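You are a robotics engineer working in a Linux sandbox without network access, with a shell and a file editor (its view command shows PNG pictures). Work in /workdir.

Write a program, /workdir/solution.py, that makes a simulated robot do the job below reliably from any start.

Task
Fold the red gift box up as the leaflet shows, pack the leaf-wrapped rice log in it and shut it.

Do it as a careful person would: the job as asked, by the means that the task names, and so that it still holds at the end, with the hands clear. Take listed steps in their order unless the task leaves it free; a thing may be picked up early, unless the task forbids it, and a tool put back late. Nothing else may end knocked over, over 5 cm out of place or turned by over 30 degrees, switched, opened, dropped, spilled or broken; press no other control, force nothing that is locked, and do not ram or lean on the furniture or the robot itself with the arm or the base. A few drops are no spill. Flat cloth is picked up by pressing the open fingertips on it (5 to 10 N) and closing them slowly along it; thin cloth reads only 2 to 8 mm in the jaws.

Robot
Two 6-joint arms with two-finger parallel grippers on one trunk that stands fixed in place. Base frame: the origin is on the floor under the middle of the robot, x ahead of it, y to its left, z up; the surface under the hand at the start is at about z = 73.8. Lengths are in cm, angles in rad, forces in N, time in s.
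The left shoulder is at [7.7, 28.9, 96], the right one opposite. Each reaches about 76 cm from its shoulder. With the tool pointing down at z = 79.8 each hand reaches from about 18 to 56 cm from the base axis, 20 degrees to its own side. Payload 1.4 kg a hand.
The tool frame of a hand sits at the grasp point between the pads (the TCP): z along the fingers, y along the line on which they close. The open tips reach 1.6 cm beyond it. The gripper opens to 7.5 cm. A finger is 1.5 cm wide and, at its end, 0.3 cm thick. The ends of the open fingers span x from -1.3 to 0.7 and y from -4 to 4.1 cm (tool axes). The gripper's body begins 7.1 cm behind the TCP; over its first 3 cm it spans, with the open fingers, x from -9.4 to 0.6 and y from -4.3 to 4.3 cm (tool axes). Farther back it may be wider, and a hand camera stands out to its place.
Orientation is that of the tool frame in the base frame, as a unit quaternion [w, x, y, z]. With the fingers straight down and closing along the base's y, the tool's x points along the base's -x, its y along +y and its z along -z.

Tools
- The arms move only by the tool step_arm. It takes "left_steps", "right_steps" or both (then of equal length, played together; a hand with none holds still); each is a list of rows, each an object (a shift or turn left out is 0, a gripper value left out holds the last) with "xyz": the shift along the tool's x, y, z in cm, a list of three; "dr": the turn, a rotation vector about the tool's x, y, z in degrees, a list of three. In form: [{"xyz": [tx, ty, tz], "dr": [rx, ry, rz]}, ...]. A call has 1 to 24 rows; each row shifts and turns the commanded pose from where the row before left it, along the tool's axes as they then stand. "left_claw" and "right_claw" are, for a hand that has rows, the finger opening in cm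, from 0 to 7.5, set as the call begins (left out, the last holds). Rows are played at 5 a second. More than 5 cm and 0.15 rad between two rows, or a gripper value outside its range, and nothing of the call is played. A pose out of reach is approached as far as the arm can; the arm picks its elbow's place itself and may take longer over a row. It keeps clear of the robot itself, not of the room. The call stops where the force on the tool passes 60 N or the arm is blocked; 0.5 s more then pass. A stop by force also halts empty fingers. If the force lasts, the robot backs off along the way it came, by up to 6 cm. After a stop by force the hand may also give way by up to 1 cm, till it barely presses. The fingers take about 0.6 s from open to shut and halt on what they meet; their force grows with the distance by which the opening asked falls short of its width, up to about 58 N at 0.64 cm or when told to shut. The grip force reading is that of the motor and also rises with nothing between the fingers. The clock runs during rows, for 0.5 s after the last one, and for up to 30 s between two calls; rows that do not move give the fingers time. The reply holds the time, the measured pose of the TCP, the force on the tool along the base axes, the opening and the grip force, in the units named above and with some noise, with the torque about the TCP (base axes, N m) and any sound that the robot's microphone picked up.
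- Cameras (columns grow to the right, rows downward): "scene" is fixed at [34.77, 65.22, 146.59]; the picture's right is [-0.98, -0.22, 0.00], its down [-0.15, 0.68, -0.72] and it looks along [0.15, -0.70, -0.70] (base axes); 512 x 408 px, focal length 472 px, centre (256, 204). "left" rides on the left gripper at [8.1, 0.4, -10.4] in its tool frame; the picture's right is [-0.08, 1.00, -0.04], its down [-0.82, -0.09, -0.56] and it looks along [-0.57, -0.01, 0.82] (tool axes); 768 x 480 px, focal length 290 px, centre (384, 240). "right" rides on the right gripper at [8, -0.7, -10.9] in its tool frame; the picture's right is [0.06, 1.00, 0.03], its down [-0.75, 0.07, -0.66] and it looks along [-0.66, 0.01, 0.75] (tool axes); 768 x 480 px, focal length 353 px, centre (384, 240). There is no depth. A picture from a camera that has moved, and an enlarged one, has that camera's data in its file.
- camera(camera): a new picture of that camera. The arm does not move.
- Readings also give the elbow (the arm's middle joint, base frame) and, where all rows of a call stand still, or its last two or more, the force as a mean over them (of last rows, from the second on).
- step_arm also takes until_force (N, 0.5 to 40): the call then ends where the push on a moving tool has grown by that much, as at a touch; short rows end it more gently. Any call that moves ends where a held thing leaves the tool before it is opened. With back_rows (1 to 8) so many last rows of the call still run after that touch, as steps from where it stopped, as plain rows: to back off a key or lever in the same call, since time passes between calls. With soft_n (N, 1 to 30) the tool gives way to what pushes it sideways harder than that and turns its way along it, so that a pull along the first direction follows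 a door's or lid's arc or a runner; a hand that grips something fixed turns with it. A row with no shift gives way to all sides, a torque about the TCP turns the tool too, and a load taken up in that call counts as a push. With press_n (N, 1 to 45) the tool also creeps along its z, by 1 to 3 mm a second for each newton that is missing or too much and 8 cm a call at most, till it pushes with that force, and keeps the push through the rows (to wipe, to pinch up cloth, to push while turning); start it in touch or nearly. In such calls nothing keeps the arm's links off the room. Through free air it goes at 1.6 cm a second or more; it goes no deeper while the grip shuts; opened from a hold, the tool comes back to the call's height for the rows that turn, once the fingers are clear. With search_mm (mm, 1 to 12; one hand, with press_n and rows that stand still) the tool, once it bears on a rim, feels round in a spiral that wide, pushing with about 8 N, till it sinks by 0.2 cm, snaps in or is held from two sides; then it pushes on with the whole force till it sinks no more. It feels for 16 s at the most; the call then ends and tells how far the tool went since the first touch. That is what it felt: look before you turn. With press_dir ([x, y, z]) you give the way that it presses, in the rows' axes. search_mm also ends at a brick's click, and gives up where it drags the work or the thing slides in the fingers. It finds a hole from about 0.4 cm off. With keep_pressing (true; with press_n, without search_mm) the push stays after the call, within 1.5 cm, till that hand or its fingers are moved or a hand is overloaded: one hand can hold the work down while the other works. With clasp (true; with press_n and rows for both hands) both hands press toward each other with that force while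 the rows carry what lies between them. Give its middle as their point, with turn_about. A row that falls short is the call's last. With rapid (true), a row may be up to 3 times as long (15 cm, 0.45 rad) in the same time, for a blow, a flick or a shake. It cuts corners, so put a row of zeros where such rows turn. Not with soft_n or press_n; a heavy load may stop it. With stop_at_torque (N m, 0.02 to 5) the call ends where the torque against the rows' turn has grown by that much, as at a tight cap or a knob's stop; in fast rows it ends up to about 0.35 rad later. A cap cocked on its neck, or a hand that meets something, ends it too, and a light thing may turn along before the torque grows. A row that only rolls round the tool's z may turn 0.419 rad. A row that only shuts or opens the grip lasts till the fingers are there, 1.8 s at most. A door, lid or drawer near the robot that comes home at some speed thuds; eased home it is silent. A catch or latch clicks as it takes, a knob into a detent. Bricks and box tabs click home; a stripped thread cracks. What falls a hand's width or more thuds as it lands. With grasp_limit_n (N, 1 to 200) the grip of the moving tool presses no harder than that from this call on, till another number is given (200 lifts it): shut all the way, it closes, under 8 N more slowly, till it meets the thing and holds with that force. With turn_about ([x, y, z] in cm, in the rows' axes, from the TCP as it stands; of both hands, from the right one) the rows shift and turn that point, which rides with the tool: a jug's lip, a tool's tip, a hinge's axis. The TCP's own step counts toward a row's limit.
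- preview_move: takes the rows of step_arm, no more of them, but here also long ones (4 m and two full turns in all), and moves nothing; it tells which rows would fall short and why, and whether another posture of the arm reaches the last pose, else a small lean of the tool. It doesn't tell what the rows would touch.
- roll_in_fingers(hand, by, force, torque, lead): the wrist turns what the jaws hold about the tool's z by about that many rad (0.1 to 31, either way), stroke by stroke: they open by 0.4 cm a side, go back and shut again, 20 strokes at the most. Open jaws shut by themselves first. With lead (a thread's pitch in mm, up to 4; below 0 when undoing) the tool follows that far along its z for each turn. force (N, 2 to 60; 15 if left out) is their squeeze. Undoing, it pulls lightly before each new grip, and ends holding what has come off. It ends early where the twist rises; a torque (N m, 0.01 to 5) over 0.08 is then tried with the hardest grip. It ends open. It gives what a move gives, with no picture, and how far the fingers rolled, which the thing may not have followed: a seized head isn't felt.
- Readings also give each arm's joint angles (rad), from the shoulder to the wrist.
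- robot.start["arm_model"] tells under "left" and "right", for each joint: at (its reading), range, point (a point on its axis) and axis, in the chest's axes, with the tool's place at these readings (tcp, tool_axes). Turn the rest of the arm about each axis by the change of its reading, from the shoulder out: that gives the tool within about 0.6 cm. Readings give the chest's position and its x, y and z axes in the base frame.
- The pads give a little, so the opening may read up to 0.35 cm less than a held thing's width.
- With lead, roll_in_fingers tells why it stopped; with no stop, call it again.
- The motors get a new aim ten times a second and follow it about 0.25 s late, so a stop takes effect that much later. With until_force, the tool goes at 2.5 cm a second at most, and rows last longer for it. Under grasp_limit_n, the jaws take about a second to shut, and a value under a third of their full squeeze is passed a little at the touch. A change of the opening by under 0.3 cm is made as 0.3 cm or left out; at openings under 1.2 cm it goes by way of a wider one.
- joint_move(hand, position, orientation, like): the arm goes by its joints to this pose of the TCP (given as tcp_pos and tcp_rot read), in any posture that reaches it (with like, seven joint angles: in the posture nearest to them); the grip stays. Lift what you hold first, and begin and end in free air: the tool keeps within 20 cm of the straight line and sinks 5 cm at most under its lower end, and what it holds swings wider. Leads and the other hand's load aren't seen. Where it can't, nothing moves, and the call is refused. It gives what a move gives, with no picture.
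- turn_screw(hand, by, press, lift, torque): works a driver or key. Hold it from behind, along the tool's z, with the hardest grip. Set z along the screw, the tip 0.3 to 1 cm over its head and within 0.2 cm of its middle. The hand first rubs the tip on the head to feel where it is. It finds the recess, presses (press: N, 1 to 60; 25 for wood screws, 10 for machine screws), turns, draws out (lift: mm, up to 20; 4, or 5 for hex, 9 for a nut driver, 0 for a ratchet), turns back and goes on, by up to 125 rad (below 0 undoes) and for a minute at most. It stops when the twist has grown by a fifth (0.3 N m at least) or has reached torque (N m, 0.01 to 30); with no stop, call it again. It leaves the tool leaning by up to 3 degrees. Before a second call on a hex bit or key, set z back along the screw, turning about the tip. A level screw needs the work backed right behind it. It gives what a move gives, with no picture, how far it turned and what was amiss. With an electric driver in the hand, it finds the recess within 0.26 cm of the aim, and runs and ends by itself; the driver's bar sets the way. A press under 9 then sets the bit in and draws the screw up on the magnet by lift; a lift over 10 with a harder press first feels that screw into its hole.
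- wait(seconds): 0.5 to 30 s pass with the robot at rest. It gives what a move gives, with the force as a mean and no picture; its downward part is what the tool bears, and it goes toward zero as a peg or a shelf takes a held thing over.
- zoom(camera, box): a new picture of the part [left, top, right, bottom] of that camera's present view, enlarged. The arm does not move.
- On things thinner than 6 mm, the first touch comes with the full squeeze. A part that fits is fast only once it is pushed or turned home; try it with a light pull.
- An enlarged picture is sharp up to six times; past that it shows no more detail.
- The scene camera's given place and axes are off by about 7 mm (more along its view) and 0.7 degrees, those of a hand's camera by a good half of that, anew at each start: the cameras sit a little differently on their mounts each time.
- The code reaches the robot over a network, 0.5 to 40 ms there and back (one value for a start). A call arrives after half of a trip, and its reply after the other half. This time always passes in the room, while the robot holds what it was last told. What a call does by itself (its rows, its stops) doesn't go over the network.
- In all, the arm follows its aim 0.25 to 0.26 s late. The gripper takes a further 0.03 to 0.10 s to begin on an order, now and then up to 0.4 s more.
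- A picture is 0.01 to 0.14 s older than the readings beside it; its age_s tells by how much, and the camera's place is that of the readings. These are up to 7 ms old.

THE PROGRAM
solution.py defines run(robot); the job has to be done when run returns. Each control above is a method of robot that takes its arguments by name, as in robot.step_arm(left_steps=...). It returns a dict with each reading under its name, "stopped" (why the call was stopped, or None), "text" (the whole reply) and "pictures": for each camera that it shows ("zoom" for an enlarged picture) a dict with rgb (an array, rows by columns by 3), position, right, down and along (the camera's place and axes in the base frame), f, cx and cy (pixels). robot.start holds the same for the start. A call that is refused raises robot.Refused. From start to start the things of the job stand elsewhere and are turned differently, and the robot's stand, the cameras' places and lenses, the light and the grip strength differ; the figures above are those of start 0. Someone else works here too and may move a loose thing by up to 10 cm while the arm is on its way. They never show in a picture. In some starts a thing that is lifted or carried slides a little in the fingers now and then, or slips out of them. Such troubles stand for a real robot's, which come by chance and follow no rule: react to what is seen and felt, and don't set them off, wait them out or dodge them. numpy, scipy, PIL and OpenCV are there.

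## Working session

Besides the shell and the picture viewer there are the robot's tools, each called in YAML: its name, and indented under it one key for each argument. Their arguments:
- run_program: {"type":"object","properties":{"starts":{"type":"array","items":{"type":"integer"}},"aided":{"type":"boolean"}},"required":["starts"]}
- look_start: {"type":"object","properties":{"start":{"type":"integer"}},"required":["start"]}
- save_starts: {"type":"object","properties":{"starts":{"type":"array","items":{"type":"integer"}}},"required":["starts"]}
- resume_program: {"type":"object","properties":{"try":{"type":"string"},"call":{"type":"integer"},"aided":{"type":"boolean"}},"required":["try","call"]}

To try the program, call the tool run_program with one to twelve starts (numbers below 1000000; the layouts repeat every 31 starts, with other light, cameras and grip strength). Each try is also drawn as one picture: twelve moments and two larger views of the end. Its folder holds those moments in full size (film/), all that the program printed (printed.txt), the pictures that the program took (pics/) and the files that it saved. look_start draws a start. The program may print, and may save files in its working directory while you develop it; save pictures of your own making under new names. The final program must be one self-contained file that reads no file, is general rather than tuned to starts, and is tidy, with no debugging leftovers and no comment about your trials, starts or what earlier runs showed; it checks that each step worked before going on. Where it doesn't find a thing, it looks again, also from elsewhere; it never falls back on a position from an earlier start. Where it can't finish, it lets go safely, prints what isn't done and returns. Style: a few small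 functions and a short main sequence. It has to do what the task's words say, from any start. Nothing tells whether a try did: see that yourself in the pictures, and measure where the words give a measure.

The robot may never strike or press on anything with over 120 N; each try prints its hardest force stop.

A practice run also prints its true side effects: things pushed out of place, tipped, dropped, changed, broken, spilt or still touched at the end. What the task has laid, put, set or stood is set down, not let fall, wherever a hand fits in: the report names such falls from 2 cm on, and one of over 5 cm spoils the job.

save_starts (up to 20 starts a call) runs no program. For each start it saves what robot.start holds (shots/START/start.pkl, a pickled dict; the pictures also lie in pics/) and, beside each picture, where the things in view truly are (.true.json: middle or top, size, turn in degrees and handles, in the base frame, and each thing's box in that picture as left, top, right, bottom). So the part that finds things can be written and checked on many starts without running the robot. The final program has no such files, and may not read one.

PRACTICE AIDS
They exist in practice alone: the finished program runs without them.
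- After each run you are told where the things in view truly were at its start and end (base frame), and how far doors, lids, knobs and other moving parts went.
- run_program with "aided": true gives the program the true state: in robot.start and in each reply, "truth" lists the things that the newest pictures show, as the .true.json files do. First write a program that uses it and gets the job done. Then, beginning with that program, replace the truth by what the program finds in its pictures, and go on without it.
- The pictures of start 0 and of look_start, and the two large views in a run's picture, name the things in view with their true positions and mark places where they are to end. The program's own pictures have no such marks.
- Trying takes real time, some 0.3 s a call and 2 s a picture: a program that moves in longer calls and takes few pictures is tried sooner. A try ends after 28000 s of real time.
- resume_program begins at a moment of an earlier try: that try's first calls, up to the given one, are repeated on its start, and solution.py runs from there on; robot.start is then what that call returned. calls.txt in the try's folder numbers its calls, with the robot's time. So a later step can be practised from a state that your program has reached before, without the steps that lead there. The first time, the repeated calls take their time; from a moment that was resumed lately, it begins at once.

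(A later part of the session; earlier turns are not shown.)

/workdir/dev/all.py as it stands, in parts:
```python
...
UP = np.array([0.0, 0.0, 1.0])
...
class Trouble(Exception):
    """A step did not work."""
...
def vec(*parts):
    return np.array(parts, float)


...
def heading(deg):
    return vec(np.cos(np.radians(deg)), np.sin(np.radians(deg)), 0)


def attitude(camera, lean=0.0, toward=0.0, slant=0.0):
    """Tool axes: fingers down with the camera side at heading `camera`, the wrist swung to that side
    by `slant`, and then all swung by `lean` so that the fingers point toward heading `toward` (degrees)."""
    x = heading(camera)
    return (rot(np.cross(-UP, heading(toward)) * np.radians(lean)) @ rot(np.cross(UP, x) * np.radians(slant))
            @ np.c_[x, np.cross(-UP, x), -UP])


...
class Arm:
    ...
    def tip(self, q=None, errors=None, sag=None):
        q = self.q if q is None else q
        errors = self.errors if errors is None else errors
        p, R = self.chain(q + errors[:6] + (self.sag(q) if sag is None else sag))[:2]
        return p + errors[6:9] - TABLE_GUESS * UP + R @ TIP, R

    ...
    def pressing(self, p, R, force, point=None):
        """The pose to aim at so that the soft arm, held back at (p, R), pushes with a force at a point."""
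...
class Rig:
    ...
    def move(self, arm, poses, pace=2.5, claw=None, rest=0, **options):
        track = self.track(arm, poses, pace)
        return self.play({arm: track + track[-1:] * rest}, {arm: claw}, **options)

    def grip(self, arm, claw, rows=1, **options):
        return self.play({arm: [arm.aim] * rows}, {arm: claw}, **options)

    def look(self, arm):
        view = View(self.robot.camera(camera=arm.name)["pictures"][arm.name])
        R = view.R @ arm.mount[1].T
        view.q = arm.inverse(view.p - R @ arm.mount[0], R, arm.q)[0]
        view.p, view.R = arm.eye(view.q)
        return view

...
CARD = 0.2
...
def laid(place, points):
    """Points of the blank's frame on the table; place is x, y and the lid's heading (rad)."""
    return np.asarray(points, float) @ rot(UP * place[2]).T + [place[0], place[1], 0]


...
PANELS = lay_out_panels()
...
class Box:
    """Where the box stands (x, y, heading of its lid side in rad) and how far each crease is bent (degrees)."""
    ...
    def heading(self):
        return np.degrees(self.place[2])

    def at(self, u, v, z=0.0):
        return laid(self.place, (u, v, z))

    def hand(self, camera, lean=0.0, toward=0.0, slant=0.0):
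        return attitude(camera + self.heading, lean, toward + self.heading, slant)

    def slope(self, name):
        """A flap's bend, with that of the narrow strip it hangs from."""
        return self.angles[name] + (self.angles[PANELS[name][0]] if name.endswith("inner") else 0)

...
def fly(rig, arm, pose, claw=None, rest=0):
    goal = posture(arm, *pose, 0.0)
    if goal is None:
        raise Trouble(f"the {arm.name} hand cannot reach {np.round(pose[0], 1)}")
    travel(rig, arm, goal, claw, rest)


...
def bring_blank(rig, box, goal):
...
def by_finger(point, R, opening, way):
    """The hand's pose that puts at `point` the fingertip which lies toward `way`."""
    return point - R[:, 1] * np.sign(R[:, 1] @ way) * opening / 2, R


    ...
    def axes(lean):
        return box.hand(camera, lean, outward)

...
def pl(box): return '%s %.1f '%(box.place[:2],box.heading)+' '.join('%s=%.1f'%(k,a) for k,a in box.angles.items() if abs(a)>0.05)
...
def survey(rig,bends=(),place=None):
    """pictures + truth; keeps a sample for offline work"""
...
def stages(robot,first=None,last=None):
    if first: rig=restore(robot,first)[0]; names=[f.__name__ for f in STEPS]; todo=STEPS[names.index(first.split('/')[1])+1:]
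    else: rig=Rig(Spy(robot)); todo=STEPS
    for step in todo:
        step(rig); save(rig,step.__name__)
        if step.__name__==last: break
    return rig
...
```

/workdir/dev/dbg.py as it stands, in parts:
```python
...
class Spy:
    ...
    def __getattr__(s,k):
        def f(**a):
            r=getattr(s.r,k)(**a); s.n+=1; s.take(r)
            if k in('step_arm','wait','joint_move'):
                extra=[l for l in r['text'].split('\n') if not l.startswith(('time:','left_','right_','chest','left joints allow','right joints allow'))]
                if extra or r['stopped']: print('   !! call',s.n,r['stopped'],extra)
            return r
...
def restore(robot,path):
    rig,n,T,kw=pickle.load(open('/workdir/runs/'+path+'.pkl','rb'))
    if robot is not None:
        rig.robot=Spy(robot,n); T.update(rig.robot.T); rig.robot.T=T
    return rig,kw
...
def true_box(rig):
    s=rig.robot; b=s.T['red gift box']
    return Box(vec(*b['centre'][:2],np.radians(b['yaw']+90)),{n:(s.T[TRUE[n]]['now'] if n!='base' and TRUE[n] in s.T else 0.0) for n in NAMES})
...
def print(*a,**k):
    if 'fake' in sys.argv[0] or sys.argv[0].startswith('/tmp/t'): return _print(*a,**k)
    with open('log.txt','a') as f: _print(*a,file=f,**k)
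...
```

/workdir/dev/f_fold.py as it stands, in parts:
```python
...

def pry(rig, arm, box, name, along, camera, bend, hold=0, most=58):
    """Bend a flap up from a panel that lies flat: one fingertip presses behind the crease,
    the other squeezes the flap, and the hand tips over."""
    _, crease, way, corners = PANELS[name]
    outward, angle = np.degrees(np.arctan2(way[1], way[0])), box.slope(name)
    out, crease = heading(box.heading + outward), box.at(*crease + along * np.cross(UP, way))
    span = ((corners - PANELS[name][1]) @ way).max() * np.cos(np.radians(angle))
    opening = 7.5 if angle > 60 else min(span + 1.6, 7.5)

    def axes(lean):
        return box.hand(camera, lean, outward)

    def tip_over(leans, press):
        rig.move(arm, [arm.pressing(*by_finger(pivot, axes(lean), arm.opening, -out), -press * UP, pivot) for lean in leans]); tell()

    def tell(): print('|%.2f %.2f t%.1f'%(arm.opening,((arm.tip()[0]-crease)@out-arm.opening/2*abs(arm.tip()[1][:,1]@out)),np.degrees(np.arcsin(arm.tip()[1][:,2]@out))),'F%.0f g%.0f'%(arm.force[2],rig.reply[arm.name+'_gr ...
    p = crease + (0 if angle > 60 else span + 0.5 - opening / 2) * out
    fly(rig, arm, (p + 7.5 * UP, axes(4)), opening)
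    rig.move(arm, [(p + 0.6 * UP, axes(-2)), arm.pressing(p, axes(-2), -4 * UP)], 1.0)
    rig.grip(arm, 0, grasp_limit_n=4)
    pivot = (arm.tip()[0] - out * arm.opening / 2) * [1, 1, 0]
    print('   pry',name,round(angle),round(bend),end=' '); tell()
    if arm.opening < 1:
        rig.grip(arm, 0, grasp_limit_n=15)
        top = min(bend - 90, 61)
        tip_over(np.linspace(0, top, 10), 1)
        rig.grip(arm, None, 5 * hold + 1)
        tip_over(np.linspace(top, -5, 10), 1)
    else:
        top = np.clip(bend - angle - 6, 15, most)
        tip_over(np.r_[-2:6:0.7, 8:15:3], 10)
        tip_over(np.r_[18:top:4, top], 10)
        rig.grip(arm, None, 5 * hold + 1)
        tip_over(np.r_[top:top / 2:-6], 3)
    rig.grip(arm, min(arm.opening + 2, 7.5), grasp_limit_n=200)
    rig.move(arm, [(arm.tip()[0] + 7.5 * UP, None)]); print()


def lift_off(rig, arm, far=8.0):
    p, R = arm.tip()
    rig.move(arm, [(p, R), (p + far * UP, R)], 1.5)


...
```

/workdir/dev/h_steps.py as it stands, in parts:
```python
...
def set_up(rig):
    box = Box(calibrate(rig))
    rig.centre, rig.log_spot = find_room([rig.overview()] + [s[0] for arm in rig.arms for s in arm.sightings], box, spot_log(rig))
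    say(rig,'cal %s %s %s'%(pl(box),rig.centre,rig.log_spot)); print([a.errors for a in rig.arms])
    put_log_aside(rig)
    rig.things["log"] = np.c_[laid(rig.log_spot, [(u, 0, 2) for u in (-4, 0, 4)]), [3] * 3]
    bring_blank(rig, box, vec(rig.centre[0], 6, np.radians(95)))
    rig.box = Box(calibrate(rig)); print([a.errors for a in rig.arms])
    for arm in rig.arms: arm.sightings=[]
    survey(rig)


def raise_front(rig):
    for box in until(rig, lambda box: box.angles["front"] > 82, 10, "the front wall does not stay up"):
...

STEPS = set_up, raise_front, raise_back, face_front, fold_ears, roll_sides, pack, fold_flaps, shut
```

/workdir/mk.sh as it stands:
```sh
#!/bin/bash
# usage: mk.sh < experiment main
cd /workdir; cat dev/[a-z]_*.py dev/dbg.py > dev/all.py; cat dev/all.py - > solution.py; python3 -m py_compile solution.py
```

```bash
cd /workdir && sort $(ls -dt runs/*/ | head -1)log.txt
```

```text
   !! call 303 stopped in row 4 (left hand): the force on the tool passed its limit at 60 N (the readings are from after the stop); the commanded pose is now the measured one ['stops so far: 1, the hardest at 60 N', 'stopped in row 4 (left hand): the force on the tool passed its limit at 60 N (the readings are from after the stop); the commanded pose is now the measured one']
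   !! call 304 None ['stops so far: 1, the hardest at 60 N']
   !! call 306 None ['stops so far: 1, the hardest at 60 N']
   !! call 307 None ['stops so far: 1, the hardest at 60 N']
   !! call 308 None ['stops so far: 1, the hardest at 60 N']
   !! call 309 None ['stops so far: 1, the hardest at 60 N']
   !! call 311 None ['stops so far: 1, the hardest at 60 N']
   !! call 312 stopped in row 4 (left hand): the force on the tool passed its limit at 60 N (the readings are from after the stop); the commanded pose is now the measured one ['stops so far: 2, the hardest at 60 N', 'stopped in row 4 (left hand): the force on the tool passed its limit at 60 N (the readings are from after the stop); the commanded pose is now the measured one']
   !! call 313 None ['stops so far: 2, the hardest at 60 N']
   !! call 315 None ['stops so far: 2, the hardest at 60 N']
   !! call 316 None ['stops so far: 2, the hardest at 60 N']
   !! call 317 None ['stops so far: 2, the hardest at 60 N']
   !! call 318 None ['stops so far: 2, the hardest at 60 N']
   !! call 320 None ['stops so far: 2, the hardest at 60 N']
   !! call 321 None ['stops so far: 2, the hardest at 60 N']
   !! call 323 None ['stops so far: 2, the hardest at 60 N']
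   !! call 324 None ['stops so far: 2, the hardest at 60 N']
   !! call 325 None ['stops so far: 2, the hardest at 60 N']
   !! call 326 None ['stops so far: 2, the hardest at 60 N']
   !! call 328 None ['stops so far: 2, the hardest at 60 N']
   !! call 329 None ['stops so far: 2, the hardest at 60 N']
   !! call 331 None ['stops so far: 2, the hardest at 60 N']
   !! call 332 None ['stops so far: 2, the hardest at 60 N']
   !! call 333 None ['stops so far: 2, the hardest at 60 N']
   !! call 334 None ['stops so far: 2, the hardest at 60 N']
   !! call 336 None ['stops so far: 2, the hardest at 60 N']
   !! call 337 None ['stops so far: 2, the hardest at 60 N']
   !! call 339 None ['stops so far: 2, the hardest at 60 N']
   !! call 340 None ['stops so far: 2, the hardest at 60 N']
   !! call 341 None ['stops so far: 2, the hardest at 60 N']
   !! call 342 None ['stops so far: 2, the hardest at 60 N']
   !! call 344 None ['stops so far: 2, the hardest at 60 N']
   !! call 345 None ['stops so far: 2, the hardest at 60 N']
   !! call 347 None ['stops so far: 2, the hardest at 60 N']
   !! call 348 None ['stops so far: 2, the hardest at 60 N']
   !! call 349 None ['stops so far: 2, the hardest at 60 N']
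   !! call 350 None ['stops so far: 2, the hardest at 60 N']
   !! call 352 None ['stops so far: 2, the hardest at 60 N']
   !! call 353 None ['stops so far: 2, the hardest at 60 N']
   !! call 355 None ['stops so far: 2, the hardest at 60 N']
   !! call 356 None ['stops so far: 2, the hardest at 60 N']
   !! call 357 None ['stops so far: 2, the hardest at 60 N']
   !! call 358 None ['stops so far: 2, the hardest at 60 N']
   !! call 360 None ['stops so far: 2, the hardest at 60 N']
   !! call 361 None ['stops so far: 2, the hardest at 60 N']
   !! call 363 None ['stops so far: 2, the hardest at 60 N']
   !! call 364 None ['stops so far: 2, the hardest at 60 N']
   !! call 365 None ['stops so far: 2, the hardest at 60 N']
   !! call 366 None ['stops so far: 2, the hardest at 60 N']
   !! call 368 None ['stops so far: 2, the hardest at 60 N']
   !! call 369 None ['stops so far: 2, the hardest at 60 N']
   !! call 371 None ['stops so far: 2, the hardest at 60 N']
   !! call 372 None ['stops so far: 2, the hardest at 60 N']
   !! call 373 None ['stops so far: 2, the hardest at 60 N']
   !! call 374 None ['stops so far: 2, the hardest at 60 N']
   !! call 376 None ['stops so far: 2, the hardest at 60 N']
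   !! call 377 None ['stops so far: 2, the hardest at 60 N']
   !! call 379 None ['stops so far: 2, the hardest at 60 N']
   !! call 380 None ['stops so far: 2, the hardest at 60 N']
   !! call 381 None ['stops so far: 2, the hardest at 60 N']
   !! call 382 None ['stops so far: 2, the hardest at 60 N']
   !! call 384 None ['stops so far: 2, the hardest at 60 N']
   !! call 385 None ['stops so far: 2, the hardest at 60 N']
   !! call 387 None ['stops so far: 2, the hardest at 60 N']
   !! call 388 None ['stops so far: 2, the hardest at 60 N']
   !! call 389 None ['stops so far: 2, the hardest at 60 N']
   !! call 390 None ['stops so far: 2, the hardest at 60 N']
   !! call 392 None ['stops so far: 2, the hardest at 60 N']
   !! call 393 None ['stops so far: 2, the hardest at 60 N']
(14, 12, 12) |o5.62 e-0.04 z0.07 t-1.6 g12|o5.33 e-0.17 z1.05 t7.4 g10 ANGLE 9.0
(14, 12, 12) |o6.10 e0.13 z0.06 t-1.6 g8|o5.88 e-0.04 z1.03 t7.0 g10 ANGLE 8.8
(14, 6, 20) |o6.18 e0.25 z0.09 t-1.5 g9|o5.40 e-0.09 z1.11 t7.8 g17 ANGLE 9.0
(14, 6, 20) |o6.36 e0.27 z0.08 t-1.4 g6|o2.55 e-1.61 z0.76 t8.3 g0 ANGLE 0.0
(14, 8, 8) |o6.14 e0.18 z0.09 t-1.5 g6|o1.78 e-2.48 z0.61 t7.1 g1 ANGLE 0.9
(14, 8, 8) |o6.36 e0.22 z0.11 t-1.5 g5|o6.07 e-0.02 z1.10 t7.1 g5 ANGLE 9.2
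(14, 8, 8, 0.7, -4) |o4.55 e0.08 z0.08 t-2.1 g8|o0.15 e-2.30 z0.34 t7.3 g0 ANGLE 0.0
(14, 8, 8, 0.7, -4) |o4.66 e0.12 z0.06 t-2.1 g6|o0.74 e-2.12 z0.44 t7.5 g0 ANGLE 0.0
(14, 8, 8, 0.7, 0) |o6.47 e-0.23 z0.16 t-1.1 g7|o5.03 e-1.25 z0.99 t7.3 g0 ANGLE 0.0
(14, 8, 8, 0.7, 0) |o6.73 e-0.09 z0.09 t-1.4 g8|o6.70 e-0.16 z1.21 t7.2 g7 ANGLE 10.3
(14, 8, 8, 0.7, 1.5) |o2.07 e-2.79 z0.29 t0.1 g5|o0.00 e-4.10 z0.36 t7.0 g8 ANGLE 0.0
(14, 8, 8, 0.7, 1.5) |o5.33 e-0.93 z0.26 t0.2 g2|o0.00 e-4.11 z0.37 t7.1 g13 ANGLE 0.1
(14, 8, 8, 9) |o6.40 e0.15 z0.11 t-1.4 g5|o2.29 e-2.42 z0.67 t7.7 g0 ANGLE 0.0
(14, 8, 8, 9) |o6.44 e0.29 z0.07 t-1.4 g7|o6.44 e0.16 z1.14 t7.0 g6 ANGLE 9.5
(20, 12, 12) |o6.14 e0.31 z-0.01 t-1.5 g15|o2.44 e-1.39 z0.67 t7.9 g0 ANGLE 0.0
(20, 12, 12) |o6.36 e0.25 z0.00 t-1.5 g16|o2.00 e-1.88 z0.65 t8.1 g0 ANGLE 0.0
(20, 12, 12, 9, 0) |o6.73 e0.01 z0.05 t-1.3 g16|o5.14 e-0.99 z1.02 t7.6 g0 ANGLE 0.2
(20, 12, 12, 9, 0) |o6.85 e-0.06 z0.03 t-1.4 g9|o5.48 e-0.81 z1.07 t7.7 g0 ANGLE 0.0
(20, 20, 20, 0.7, -2, 20) |o5.81 e0.04 z0.01 t-1.7 g17|o5.77 e-0.04 z1.03 t7.5 g16 ANGLE 9.5
(20, 20, 20, 0.7, -2, 20) |o6.29 e0.23 z-0.01 t-1.6 g18|o5.29 e-0.39 z0.94 t7.3 g0 ANGLE 0.0
(20, 8, 8) |o6.10 e0.12 z0.04 t-1.6 g9|o6.07 e0.02 z1.15 t7.6 g7 ANGLE 9.8
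(20, 8, 8) |o6.29 e0.30 z-0.00 t-1.5 g11|o6.22 e0.22 z1.12 t7.2 g6 ANGLE 9.5
(9, 4, 8) |o6.03 e0.07 z0.13 t-1.6 g4|o5.77 e-0.14 z1.04 t7.0 g8 ANGLE 8.9
(9, 4, 8) |o6.03 e0.19 z0.15 t-1.5 g4|o4.66 e-0.59 z0.94 t7.3 g0 ANGLE 0.0
(9, 6, 14) |o5.77 e0.01 z0.14 t-1.6 g5|o2.26 e-1.78 z0.65 t7.8 g0 ANGLE 0.0
(9, 6, 14) |o6.07 e0.10 z0.14 t-1.5 g5|o2.04 e-2.09 z0.66 t7.9 g0 ANGLE 0.0
(9, 8, 8) |o5.11 e-0.20 z0.16 t-1.6 g7|o2.85 e-1.67 z0.68 t7.1 g0 ANGLE 0.0
(9, 8, 8) |o6.07 e0.13 z0.14 t-1.5 g5|o5.25 e-0.27 z1.00 t7.3 g0 ANGLE 0.0
```

```bash
cd /workdir && sed -n '1,3p' runs/069_start9/calls.txt | cut -c1-200; grep -nE "^ *(13[0-9]|14[0-6]|29[7-9]|30[0-4])\b" runs/069_start9/calls.txt | cut -c1-110 | tail -9
sed -i "s/'left joints allow','right joints allow'/'left joints allow','right joints allow','stops so far'/" dev/dbg.py
cat > /tmp/main.py <<'E'
def pry_test(rig,box,press,squeeze,ramp,share=0.0,step=0.7,slant=0,lean0=-1.5,v=5):
    arm=rig.left; out=-heading(box.heading); axes=lambda lean: box.hand(90,lean,180,slant)
    edge=box.at(-10.78,v); opening=7.5; p=edge+(0.45-opening/2)*out+0.75*abs(np.sin(np.radians(slant)))*UP
    rig.move(arm,[(p+2.5*UP,axes(lean0))],claw=opening,grasp_limit_n=200,rest=1)
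    rig.move(arm,[(p+0.6*UP,axes(lean0)),arm.pressing(p,axes(lean0),-press*UP,p-out*share*3.3)],1.0)
    rig.grip(arm,0,grasp_limit_n=squeeze)
    def tell(): 
        q,A=arm.tip(); f=q+A[:,1]*np.sign(A[:,1]@out)*arm.opening/2
        return '|o%.2f e%.2f z%.2f t%.1f g%.0f F%.0f'%(arm.opening,(f-edge)@out,f[2],np.degrees(np.arcsin(A[:,2]@out)),rig.reply['left_grip_force'],np.linalg.norm(arm.force))
    s=tell()
    pivot=(arm.tip()[0]-out*arm.opening/2)*[1,1,0]+p[2]*UP
    pose=lambda l,k: arm.pressing(*by_finger(pivot,axes(l),arm.opening,-out),-press*UP,pivot+out*(1-k)*arm.opening/2)
    rig.move(arm,[pose(lean0,k) for k in np.linspace(share,1,ramp)]+[pose(l,1) for l in np.r_[lean0:6:step,7]])
    rig.look(rig.right); t=true_box(rig); s+=tell()+' ANGLE %.1f'%t.angles['front']; box.place=t.place+rig.off
    rig.move(arm,[(arm.tip()[0]+2.5*UP,None)],claw=7.5,grasp_limit_n=200)
    c=box.at(-6,6); goal=Box(vec(39,8,np.radians(93))); R=box.hand(90,0,180)
    rig.move(arm,[(c+2*UP,R),(c-1.2*UP,R),(goal.at(-6,6,-1.2),goal.hand(90)),(goal.at(-6,6,2),None)]); rig.look(rig.right); box.place=true_box(rig).place+rig.off
    return s
@guarded
def run(robot):
    rig,kw=restore(robot,'062_start9/set_up'); box=rig.box; L,Rt=rig.arms
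    fly(rig,L,(box.at(-8,4,6),box.hand(90)),7.3)
    for a in [(18,7,14),(18,7,14,0.5,0.35),(18,4,14,0.5,0.35),(18,10,14,0.3,0.35),(12,5,14,0.3,0.35),(25,7,14,0.5,0.35),(18,7,14,0.3,0.35,8)]*4:
        try: print(a,pry_test(rig,box,*a))
        except Trouble as e: print(a,e)
E
./mk.sh < /tmp/main.py
```

```text
1 1.6 s step_arm
2 1.6 s camera
3 1.8 s zoom
146:146 202.2 s step_arm
297:297 464.5 s step_arm
298:298 466.2 s step_arm
299:299 471.8 s step_arm
300:300 475.0 s step_arm
301:301 475.0 s camera
302:302 476.1 s step_arm
303:303 477.3 s step_arm
304:304 478.1 s joint_move
```

resume_program:
  try: "062_start9"
  call: 167
  aided: true

```text
start 9: the program ran to its end; ended at 795 s after 253 calls; force stops 0; side effects: the hand isn't clear of gift box; picture: runs/070_start9/film.png
truly, at the start (base frame, cm): red gift box middle [34.0, 15.9, 75.0], turned -149.0 degrees; leaf-wrapped rice log middle [39.8, -15.7, 77.1], turned 148.0 degrees; red gift box inside top [34.2, 15.6, 75.1], turned -149.0 degrees; filter chamber middle [34.9, -42.4, 77.5], turned -50.0 degrees; red gift box front wall middle [29.9, 22.7, 75.0], turned to -0.0 degrees (shut 90.0, open 0.0); red gift box left front ear middle [39.4, 28.3, 75.0], turned to -0.0 degrees (shut 90.0, open 0.0); red gift box left outer wall middle [44.2, 22.1, 75.0], turned to -0.0 degrees (shut 90.0, open 0.0); red gift box back wall middle [38.1, 9.1, 75.0], turned to -0.1 degrees (shut 90.0, open 0.0); glass with sweet milk middle [29.9, -57.3, 78.9], turned -107.0 degrees; red gift box left wall top middle [46.8, 23.7, 75.0], turned to -0.0 degrees (shut 90.0, open 0.0); red gift box right front ear middle [20.5, 16.8, 75.0], turned to -0.0 degrees (shut 90.0, open 0.0);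 red gift box right outer wall middle [23.8, 9.7, 75.0], turned to -0.0 degrees (shut 90.0, open 0.0); red gift box left back ear middle [47.5, 15.0, 75.1], turned to -0.0 degrees (shut 90.0, open 0.0); red gift box left inner wall middle [49.4, 25.3, 75.0], turned to -0.0 degrees (shut 90.0, open 0.0); red gift box right back ear middle [28.6, 3.5, 75.0], turned to -0.0 degrees (shut 90.0, open 0.0); red gift box right wall top middle [21.1, 8.1, 75.0], turned to -0.0 degrees (shut 90.0, open 0.0)
truly, at the end (base frame, cm): red gift box middle [39.1, 8.0, 75.0], turned 2.0 degrees; leaf-wrapped rice log middle [58.9, -19.1, 77.1], turned 130.0 degrees; red gift box inside top [39.1, 8.4, 75.1], turned 2.0 degrees; red gift box left front ear middle [28.3, -0.1, 75.1], turned to 1.1 degrees (shut 90.0, open 0.0); red gift box front wall middle [39.3, 0.1, 75.1], turned to 0.6 degrees (shut 90.0, open 0.0); red gift box left outer wall middle [27.1, 7.6, 75.0], turned to 0.1 degrees (shut 90.0, open 0.0); red gift box left wall top middle [24.1, 7.5, 75.0], turned to 0.1 degrees (shut 90.0, open 0.0); red gift box left inner wall middle [21.1, 7.4, 75.1], turned to -0.0 degrees (shut 90.0, open 0.0); red gift box left back ear middle [27.8, 15.4, 75.0], turned to 0.1 degrees (shut 90.0, open 0.0); red gift box back wall middle [38.8, 15.9, 75.0], turned to -0.0 degrees (shut 90.0, open 0.0); red gift box right front ear middle [50.4, 0.5, 75.1], turned to 0.2 degrees (shut 90.0, open 0.0); red gift box right outer wall middle [51.0, 8.4, 75.0], turned to 0.1 degrees (shut 90.0, open 0.0); red gift box right wall top middle [54.1, 8.4, 75.0], turned to 0.2 degrees (shut 90.0, open 0.0); red gift box right back ear middle [49.9, 16.1, 75.0], turned to 0.1 degrees (shut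 90.0, open 0.0); red gift box left lid wing middle [28.2, 23.6, 75.0], turned to 0.1 degrees (shut 90.0, open 0.0); red gift box lid middle [38.6, 23.8, 75.0], turned to -0.0 degrees (shut 90.0, open 0.0)
truly, parts that move: red gift box front wall turns from 90 (shut) to 0 (open) degrees: -0 at the start, -0 to 11.2 on the way, 0.6 at the end; red gift box left front ear turns from 90 (shut) to 0 (open) degrees: -0 at the start, -0 to 1.3 on the way, 1.1 at the end; red gift box left outer wall turns from 90 (shut) to 0 (open) degrees: -0 at the start, -0 to 0.2 on the way, 0.1 at the end; red gift box back wall turns from 90 (shut) to 0 (open) degrees: -0.1 at the start, -0.1 to -0 on the way, -0 at the end; red gift box left wall top turns from 90 (shut) to 0 (open) degrees: -0 at the start, -0 to 0.1 on the way, 0.1 at the end; red gift box right front ear turns from 90 (shut) to 0 (open) degrees: -0 at the start, -0 to 0.3 on the way, 0.2 at the end; red gift box right outer wall turns from 90 (shut) to 0 (open) degrees: -0 at the start, -0 to 0.2 on the way, 0.1 at the end; red gift box left back ear turns from 90 (shut) to 0 (open) degrees: -0 at the start, -0 to 0.1 on the way, 0.1 at the end
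```

```bash
cd /workdir && sort $(ls -dt runs/*/ | head -1)log.txt | cut -c1-160
```

```text
(12, 5, 14, 0.3, 0.35) |o6.40 e0.31 z0.16 t-1.3 g4 F16|o5.11 e-0.06 z1.03 t7.0 g0 F14 ANGLE 0.0
(12, 5, 14, 0.3, 0.35) |o6.44 e0.22 z0.17 t-1.2 g7 F15|o4.55 e-0.91 z0.94 t7.0 g0 F14 ANGLE 0.0
(12, 5, 14, 0.3, 0.35) |o6.70 e0.13 z0.16 t-1.2 g7 F16|o6.66 e0.08 z1.23 t7.3 g4 F15 ANGLE 9.9
(12, 5, 14, 0.3, 0.35) |o6.96 e0.12 z0.17 t-1.2 g4 F16|o5.11 e-1.14 z1.03 t7.4 g0 F16 ANGLE 0.1
(18, 10, 14, 0.3, 0.35) |o6.47 e0.37 z0.13 t-1.2 g7 F21|o6.10 e0.33 z1.07 t6.7 g6 F21 ANGLE 8.6
(18, 10, 14, 0.3, 0.35) |o6.59 e0.30 z0.09 t-1.3 g9 F22|o6.22 e0.25 z1.07 t6.8 g6 F21 ANGLE 8.9
(18, 10, 14, 0.3, 0.35) |o6.73 e0.14 z0.10 t-1.3 g6 F21|o6.47 e0.04 z1.13 t7.1 g7 F17 ANGLE 9.3
(18, 10, 14, 0.3, 0.35) |o6.99 e0.10 z0.09 t-1.3 g8 F22|o5.03 e-1.20 z0.99 t7.4 g0 F21 ANGLE 0.3
(18, 4, 14, 0.5, 0.35) |o5.33 e-0.22 z0.21 t-0.4 g9 F20|o0.00 e-3.24 z0.31 t7.8 g11 F17 ANGLE 0.0
(18, 4, 14, 0.5, 0.35) |o5.81 e0.02 z0.16 t-0.9 g8 F22|o5.77 e-0.05 z1.07 t7.3 g7 F22 ANGLE 8.9
(18, 4, 14, 0.5, 0.35) |o6.22 e0.16 z0.11 t-1.1 g7 F22|o4.55 e-0.92 z0.88 t6.7 g0 F20 ANGLE 0.1
(18, 4, 14, 0.5, 0.35) |o6.96 e0.09 z0.11 t-1.2 g6 F21|o6.92 e-0.03 z1.23 t7.4 g3 F22 ANGLE 10.1
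(18, 7, 14) |o6.70 e0.34 z0.14 t-1.2 g5 F21|o1.81 e-2.60 z0.59 t6.9 g1 F19 ANGLE 0.5
(18, 7, 14) |o6.77 e0.17 z0.04 t-1.4 g7 F20|o4.37 e-1.37 z0.85 t7.1 g0 F20 ANGLE 0.2
(18, 7, 14) |o6.99 e0.11 z0.08 t-1.3 g5 F20|o6.66 e-0.16 z1.28 t8.0 g6 F19 ANGLE 11.2
(18, 7, 14) |o6.99 e0.13 z0.10 t-1.2 g6 F22|o5.33 e-0.95 z1.01 t7.5 g0 F21 ANGLE 0.1
(18, 7, 14, 0.3, 0.35, 8) |o6.25 e0.40 z0.23 t-1.1 g9 F22|o5.40 e0.33 z1.15 t7.1 g6 F19 ANGLE 8.1
(18, 7, 14, 0.3, 0.35, 8) |o6.47 e0.31 z0.26 t-1.1 g8 F22|o5.70 e0.18 z1.19 t7.5 g5 F19 ANGLE 9.0
(18, 7, 14, 0.3, 0.35, 8) |o6.77 e0.16 z0.21 t-1.0 g8 F22|o6.36 e-0.07 z1.24 t7.4 g4 F20 ANGLE 9.7
(18, 7, 14, 0.3, 0.35, 8) |o6.81 e0.15 z0.23 t-1.0 g7 F21|o6.40 e0.03 z1.30 t7.7 g6 F21 ANGLE 10.1
(18, 7, 14, 0.5, 0.35) |o6.47 e0.26 z0.14 t-1.2 g7 F21|o6.10 e0.18 z1.10 t7.0 g7 F19 ANGLE 9.6
(18, 7, 14, 0.5, 0.35) |o6.73 e0.15 z0.09 t-1.2 g8 F21|o6.70 e-0.06 z1.10 t6.8 g6 F19 ANGLE 9.9
(18, 7, 14, 0.5, 0.35) |o6.81 e0.17 z0.12 t-1.2 g8 F23|o6.73 e0.06 z1.13 t6.6 g6 F21 ANGLE 9.3
(18, 7, 14, 0.5, 0.35) |o6.96 e0.10 z0.10 t-1.2 g4 F21|o6.66 e-0.12 z1.21 t7.3 g5 F20 ANGLE 10.1
(25, 7, 14, 0.5, 0.35) |o6.29 e0.19 z-0.02 t-1.4 g7 F27|o6.25 e0.08 z0.87 t6.1 g5 F27 ANGLE 9.0
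(25, 7, 14, 0.5, 0.35) |o6.66 e0.28 z0.02 t-1.2 g5 F27|o6.47 e0.16 z0.94 t6.4 g6 F26 ANGLE 9.4
(25, 7, 14, 0.5, 0.35) |o6.85 e0.18 z0.01 t-1.2 g7 F29|o6.85 e-0.07 z0.92 t6.4 g5 F26 ANGLE 9.5
(25, 7, 14, 0.5, 0.35) |o7.07 e0.09 z0.04 t-1.2 g8 F28|o7.03 e-0.26 z1.06 t6.9 g5 F26 ANGLE 10.4
```

```bash
cd /workdir
python3 - <<'E'
s=open('dev/f_fold.py').read()
a=s.index('def pry'); b=s.index('def lift_off')
s=s[:a]+'''def pry(rig, arm, box, name, along, camera, bend, hold=0, most=58):
    """Bend a flap up from a panel that lies flat: one fingertip presses behind the crease,
    the other squeezes the flap, and the hand tips over."""
    _, crease, way, corners = PANELS[name]
    outward, angle = np.degrees(np.arctan2(way[1], way[0])), box.slope(name)
    out, crease = heading(box.heading + outward), box.at(*crease + along * np.cross(UP, way))
    span = ((corners - PANELS[name][1]) @ way).max() * np.cos(np.radians(angle))
    opening, press = 7.5 if angle > 60 else min(span + 1.8, 7.5), 22 if angle < 4 else 10

    def axes(lean):
        return box.hand(camera, lean, outward, 6)

    def tipped(lean, press, share=0.0):
        return arm.pressing(*by_finger(pivot, axes(lean), arm.opening, -out), -press * UP, pivot + share * arm.opening * out)

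    def tell(): print('|%.2f %.2f t%.1f'%(arm.opening,((arm.tip()[0]-crease)@out-arm.opening/2*abs(arm.tip()[1][:,1]@out)),np.degrees(np.arcsin(arm.tip()[1][:,2]@out))),'F%.0f g%.0f'%(arm.force[2],rig.reply[arm.name+'_grip_force']),end=' ')
    p = crease + (0 if angle > 60 else span + 0.5 - opening / 2) * out + CARD * UP
    fly(rig, arm, (p + 7.5 * UP, axes(4)), opening)
    landing = arm.pressing(p, axes(-1.5), -press * UP, p - opening / 4 * out) if angle < 4 else arm.pressing(p, axes(-1.5), -5 * UP)
    rig.move(arm, [(p + 0.5 * UP, axes(-1.5)), landing], 1.0)
    rig.grip(arm, 0, grasp_limit_n=7 if angle < 4 else 4)
    pivot = (arm.tip()[0] - out * arm.opening / 2) * [1, 1, 0] + CARD * UP
    print('   pry',name,round(angle),round(bend),end=' '); tell()
    if arm.opening < 1:
        rig.grip(arm, 0, grasp_limit_n=15)
        way = [tipped(lean, 1.5) for lean in np.linspace(-5, min(bend - 90, 61), 10)]
        back = way[::-1]
    else:
        top = np.clip(bend - angle - 6, 15, most)
        way = [tipped(-1.5, press, share) for share in np.linspace(0.25, 0, 14) if angle < 4]
        way += [tipped(lean, np.interp(lean, [10, 40], [press, 10])) for lean in np.r_[-1.5:6:0.35 if angle < 4 else 2, 8:top:3.5, top]]
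        back = [tipped(lean, 3) for lean in np.r_[top:top / 2:-6]]
    rig.move(arm, way, rest=5 * hold); tell()
    rig.move(arm, back); tell()
    rig.grip(arm, min(arm.opening + 2, 7.5), grasp_limit_n=200)
    rig.move(arm, [(arm.tip()[0] + 7.5 * UP, None)]); print()


'''+s[b:]
open('dev/f_fold.py','w').write(s)
s=open('dev/h_steps.py').read()
s=s.replace('''    rig.things["log"] = np.c_[laid(rig.log_spot, [(u, 0, 2) for u in (-4, 0, 4)]), [3] * 3]
    bring_blank(rig, box, vec(rig.centre[0], 6, np.radians(95)))
''','''    rig.things["log"] = np.c_[laid(rig.log_spot, [(u, 0, 2) for u in (-4, 0, 4)]), [3] * 3]
    rig.box = box
    for arm in rig.arms: arm.sightings=[]


def lay_ready(rig):
    bring_blank(rig, rig.box, vec(rig.centre[0], 6, np.radians(100)))
''').replace("STEPS = set_up,","STEPS = set_up, lay_ready,")
open('dev/h_steps.py','w').write(s)
E
cat > /tmp/main.py <<'E'
@guarded
def run(robot):
    rig=stages(robot,last='set_up'); box=rig.box; L=rig.left; survey(rig)
    k=0
    for name,R,op,press in [(n,R,op,pr) for n,R,op in (('slant28',attitude(180,0,0,28),0),('slant10',attitude(180,0,0,10),0),('vert',attitude(180),0),('vert open',attitude(180),3),('lean20',attitude(90,20,0),0),('lean45',attitude(90,45,0),0),('slant-20',attitude(90,0,0,-20),0)) for pr in (3,6,14)]:
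        box=rig.box; p=box.at(8,0,0.2+0.75*abs(R[2,0])); k+=1; d=vec(0,-6 if box.place[1]>19 else 6,0)
        try:
            fly(rig,L,(p+3*UP,R),op); rig.move(L,[(p+0.5*UP,R),L.pressing(p,R,-press*UP)],1); a=L.tip()[0]
            rig.move(L,[L.pressing(p+d,R,-press*UP)],1); b=L.tip()[0]; F=L.force; lift_off(rig,L,3); rig.look(L)
            t=true_box(rig); t.place+=rig.off; print(name,press,'tip %.1f'%(b-a)[1],'card %.1f'%(t.at(8,0)-p)[1],'F',F); rig.box=t
        except Trouble as e: print(name,e)
E
./mk.sh < /tmp/main.py
```

```text
(no output)
```

run_program:
  starts: [7]
  aided: true

```text
start 7: the program ran to its end; ended at 217 s after 156 calls; force stops 0; side effects: gift box lid is still touched; picture: runs/071_start7/film.png
truly, at the start (base frame, cm): red gift box middle [57.2, 23.4, 75.1], turned 79.0 degrees; leaf-wrapped rice log middle [67.1, -1.6, 77.2], turned 101.0 degrees; red gift box inside top [56.8, 23.4, 75.2], turned 79.0 degrees; glass with sweet milk middle [45.4, -50.0, 79.2], turned -34.0 degrees; red gift box tuck flap middle [34.3, 27.9, 75.1], turned to 0.0 degrees (shut 90.0, open 0.0); red gift box left lid wing middle [39.5, 16.3, 75.1], turned to -0.0 degrees (shut 90.0, open 0.0); red gift box lid middle [41.7, 26.5, 75.1], turned to -0.0 degrees (shut 90.0, open 0.0); red gift box back wall middle [49.4, 24.9, 75.1], turned to -0.0 degrees (shut 90.0, open 0.0); filter chamber middle [53.3, -37.3, 77.7], turned -35.0 degrees; red gift box left back ear middle [47.4, 14.0, 75.1], turned to -0.0 degrees (shut 90.0, open 0.0); red gift box right lid wing middle [43.6, 36.6, 75.1], turned to -0.0 degrees (shut 90.0, open 0.0); red gift box right back ear middle [51.7, 35.7, 75.1], turned to -0.0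 degrees (shut 90.0, open 0.0); red gift box left outer wall middle [54.8, 11.6, 75.1], turned to 0.0 degrees (shut 90.0, open 0.0); red gift box left wall top middle [54.2, 8.6, 75.1], turned to -0.0 degrees (shut 90.0, open 0.0); red gift box left inner wall middle [53.6, 5.7, 75.1], turned to -0.0 degrees (shut 90.0, open 0.0); red gift box right outer wall middle [59.5, 35.1, 75.1], turned to -0.0 degrees (shut 90.0, open 0.0)
truly, at the end (base frame, cm): red gift box middle [58.9, 10.3, 75.1], turned 39.0 degrees; leaf-wrapped rice log middle [64.9, -17.7, 77.2], turned 131.0 degrees; red gift box inside top [58.6, 10.6, 75.2], turned 39.0 degrees; red gift box back wall middle [53.8, 16.4, 75.1], turned to -0.0 degrees (shut 90.0, open 0.0); red gift box lid middle [48.9, 22.5, 75.1], turned to 0.0 degrees (shut 90.0, open 0.0); red gift box right lid wing middle [56.9, 29.1, 75.1], turned to 0.1 degrees (shut 90.0, open 0.0); red gift box right back ear middle [62.6, 23.3, 75.1], turned to 0.1 degrees (shut 90.0, open 0.0); red gift box tuck flap middle [44.2, 28.4, 75.1], turned to 0.0 degrees (shut 90.0, open 0.0); red gift box left lid wing middle [40.8, 16.1, 75.1], turned to 0.1 degrees (shut 90.0, open 0.0); red gift box left back ear middle [45.4, 9.3, 75.1], turned to 0.1 degrees (shut 90.0, open 0.0); red gift box right outer wall middle [68.1, 17.8, 75.1], turned to -0.0 degrees (shut 90.0, open 0.0); red gift box right wall top middle [70.5, 19.7, 75.1], turned to 0.0 degrees (shut 90.0, open 0.0); red gift box left outer wall middle [49.6, 2.7, 75.1], turned to 0.0 degrees (shut 90.0, open 0.0); red gift box front wall middle [63.9, 4.1, 75.1], turned to 0.0 degrees (shut 90.0, open 0.0); red gift box right inner wall middle [72.9, 21.6, 75.1],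 turned to 0.0 degrees (shut 90.0, open 0.0); red gift box left wall top middle [47.2, 0.8, 75.1], turned to 0.0 degrees (shut 90.0, open 0.0)
truly, parts that move: red gift box tuck flap turns from 90 (shut) to 0 (open) degrees: 0 at the start, 0 to 0 on the way, 0 at the end; red gift box left lid wing turns from 90 (shut) to 0 (open) degrees: -0 at the start, -0 to 0.1 on the way, 0.1 at the end; red gift box lid turns from 90 (shut) to 0 (open) degrees: -0 at the start, -0 to 0.1 on the way, 0 at the end; red gift box back wall turns from 90 (shut) to 0 (open) degrees: -0 at the start, -0 to -0 on the way, -0 at the end; red gift box left back ear turns from 90 (shut) to 0 (open) degrees: -0 at the start, -0 to 0.1 on the way, 0.1 at the end; red gift box right lid wing turns from 90 (shut) to 0 (open) degrees: -0 at the start, -0 to 0.1 on the way, 0.1 at the end; red gift box right back ear turns from 90 (shut) to 0 (open) degrees: -0 at the start, -0 to 0.1 on the way, 0.1 at the end; red gift box left outer wall turns from 90 (shut) to 0 (open) degrees: 0 at the start, 0 to 0 on the way, 0 at the end
```

```bash
cd /workdir && cat $(ls -dt runs/*/ | head -1)log.txt | cut -c1-160
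```

```text
#39 cal [56.85 23.39] 168.3  [45.  3.] [ 63.64 -19.22   0.7 ] box [57.2, 23.4, 75.1] 169 t0 
[array([ 0.02, -0.03, -0.  ,  0.  ,  0.06, -0.05, -0.17, -0.38, -1.28,  0.14, -0.05, -0.23, -0.01, -0.01, -0.01]), array([ 0.  , -0.03, -0.  , -0.05, -0.02,  0.
SAVED set_up call 53
off [-0.35 -0.01 -0.01]
#57 survey [56.81 23.32] 168.3 box [57.2, 23.4, 75.1] 169 t0 
slant28 3 tip -5.6 card -4.6 F [-2.   1.6  3.1]
slant28 6 tip 4.5 card 3.3 F [ 4.1 -2.4  2.7]
slant28 14 tip -1.0 card -0.1 F [-2.3  8.6 13.9]
slant10 3 tip -5.1 card -4.1 F [-4.   3.1  3.2]
slant10 6 tip 4.1 card 3.1 F [ 4.5 -3.7  5.2]
slant10 14 tip -1.8 card -1.1 F [-4.2  6.4 13.8]
vert 3 tip -5.5 card -5.0 F [-5.3  2.5  2.8]
vert 6 tip 4.8 card 4.3 F [ 8.5 -5.   5.6]
vert 14 tip 3.6 card 3.0 F [ 0.4 -5.5 11.8]
vert open 3 tip -5.9 card -5.7 F [-13.7   4.    3.3]
vert open 6 tip 4.7 card 4.1 F [ 5.6 -3.9  7.2]
vert open 14 tip 3.3 card 2.5 F [ 5.3 -5.1 12.6]
lean20 3 tip -5.5 card -5.2 F [-2.4  2.   3.1]
lean20 6 tip 4.9 card 3.9 F [ 1.7 -2.7  4.9]
lean20 14 tip 1.6 card 0.1 F [-1.1 -7.8 13.9]
lean45 3 tip 5.8 card 0.2 F [ 4.2 -2.  -0.8]
lean45 6 tip 5.7 card 0.5 F [ 0.6 -2.4  7.4]
lean45 14 tip -3.8 card 0.0 F [-0.3  4.3 14.2]
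slant-20 the left hand cannot reach [53.1 18.   0.5]
slant-20 the left hand cannot reach [52.7 19.1  3.4]
slant-20 the left hand cannot reach [52.7 20.8  0.3]
```

```bash
cd /workdir && cat > /tmp/main.py <<'E'
_drag=drag
def drag(rig,box,goal):
    print('stroke',pl(box)); p=rig.play
    def play(tr,*a,**k):
        r=p(tr,*a,**k)
        if min(x.tip(x.aim)[0][2] for x in tr)<0: print('   ',[(x.tip()[0],x.tip(x.aim)[0]-x.tip()[0],x.force[2]) for x in tr].__repr__().replace('array','').replace('np.float64',''))
        return r
    rig.play=play; _drag(rig,box,goal); del rig.play
    rig.k=getattr(rig,'k',0)+1
    if rig.k==6: raise Trouble('enough')
@guarded
def run(robot): stages(robot,'071_start7/set_up','lay_ready')
E
./mk.sh < /tmp/main.py
```

```text
(no output)
```

resume_program:
  try: "071_start7"
  call: 53
  aided: true

```text
start 7: the program ran to its end; ended at 182 s after 83 calls; force stops 0; side effects: none; picture: runs/072_start7/film.png
truly, at the start (base frame, cm): red gift box middle [57.2, 23.4, 75.1], turned 79.0 degrees; leaf-wrapped rice log middle [67.1, -1.6, 77.2], turned 101.0 degrees; red gift box inside top [56.8, 23.4, 75.2], turned 79.0 degrees; glass with sweet milk middle [45.4, -50.0, 79.2], turned -34.0 degrees; red gift box tuck flap middle [34.3, 27.9, 75.1], turned to 0.0 degrees (shut 90.0, open 0.0); red gift box left lid wing middle [39.5, 16.3, 75.1], turned to -0.0 degrees (shut 90.0, open 0.0); red gift box lid middle [41.7, 26.5, 75.1], turned to -0.0 degrees (shut 90.0, open 0.0); red gift box back wall middle [49.4, 24.9, 75.1], turned to -0.0 degrees (shut 90.0, open 0.0); filter chamber middle [53.3, -37.3, 77.7], turned -35.0 degrees; red gift box left back ear middle [47.4, 14.0, 75.1],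 turned to -0.0 degrees (shut 90.0, open 0.0); red gift box right lid wing middle [43.6, 36.6, 75.1], turned to -0.0 degrees (shut 90.0, open 0.0); red gift box right back ear middle [51.7, 35.7, 75.1], turned to -0.0 degrees (shut 90.0, open 0.0); red gift box left outer wall middle [54.8, 11.6, 75.1], turned to 0.0 degrees (shut 90.0, open 0.0); red gift box left wall top middle [54.2, 8.6, 75.1], turned to -0.0 degrees (shut 90.0, open 0.0); red gift box left inner wall middle [53.6, 5.7, 75.1], turned to -0.0 degrees (shut 90.0, open 0.0); red gift box right outer wall middle [59.5, 35.1, 75.1], turned to -0.0 degrees (shut 90.0, open 0.0)
truly, at the end (base frame, cm): red gift box middle [49.6, 6.3, 75.1], turned 30.0 degrees; leaf-wrapped rice log middle [64.9, -17.7, 77.2], turned 131.0 degrees; red gift box inside top [49.4, 6.7, 75.2], turned 30.0 degrees; red gift box left front ear middle [43.9, -6.0, 75.1], turned to 0.0 degrees (shut 90.0, open 0.0); red gift box right lid wing middle [50.7, 25.3, 75.1], turned to 0.1 degrees (shut 90.0, open 0.0); red gift box left outer wall middle [39.3, 0.3, 75.1], turned to -0.0 degrees (shut 90.0, open 0.0); red gift box left wall top middle [36.6, -1.2, 75.1], turned to 0.2 degrees (shut 90.0, open 0.0); red gift box lid middle [41.7, 20.0, 75.1], turned to 0.0 degrees (shut 90.0, open 0.0); red gift box left inner wall middle [34.0, -2.7, 75.1], turned to 0.1 degrees (shut 90.0, open 0.0); red gift box right back ear middle [55.3, 18.6, 75.1], turned to 0.1 degrees (shut 90.0, open 0.0); red gift box back wall middle [45.7, 13.2, 75.1], turned to -0.0 degrees (shut 90.0, open 0.0); red gift box tuck flap middle [38.0, 26.5, 75.1], turned to 0.0 degrees (shut 90.0, open 0.0); red gift box front wall middle [53.6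, -0.5, 75.1], turned to 0.0 degrees (shut 90.0, open 0.0); red gift box left back ear middle [36.2, 7.5, 75.1], turned to 0.1 degrees (shut 90.0, open 0.0); red gift box right outer wall middle [60.0, 12.3, 75.1], turned to 0.0 degrees (shut 90.0, open 0.0); red gift box left lid wing middle [32.7, 14.9, 75.1], turned to 0.1 degrees (shut 90.0, open 0.0)
truly, parts that move: red gift box tuck flap turns from 90 (shut) to 0 (open) degrees: 0 at the start, 0 to 0 on the way, 0 at the end; red gift box left lid wing turns from 90 (shut) to 0 (open) degrees: -0 at the start, -0 to 0.1 on the way, 0.1 at the end; red gift box lid turns from 90 (shut) to 0 (open) degrees: -0 at the start, -0 to 0.1 on the way, 0 at the end; red gift box back wall turns from 90 (shut) to 0 (open) degrees: -0 at the start, -0.1 to -0 on the way, -0 at the end; red gift box left back ear turns from 90 (shut) to 0 (open) degrees: -0 at the start, -0 to 0.1 on the way, 0.1 at the end; red gift box right lid wing turns from 90 (shut) to 0 (open) degrees: -0 at the start, -0.1 to 0.1 on the way, 0.1 at the end; red gift box right back ear turns from 90 (shut) to 0 (open) degrees: -0 at the start, -0 to 0.1 on the way, 0.1 at the end; red gift box left outer wall turns from 90 (shut) to 0 (open) degrees: 0 at the start, 0 to 0 on the way, -0 at the end
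```

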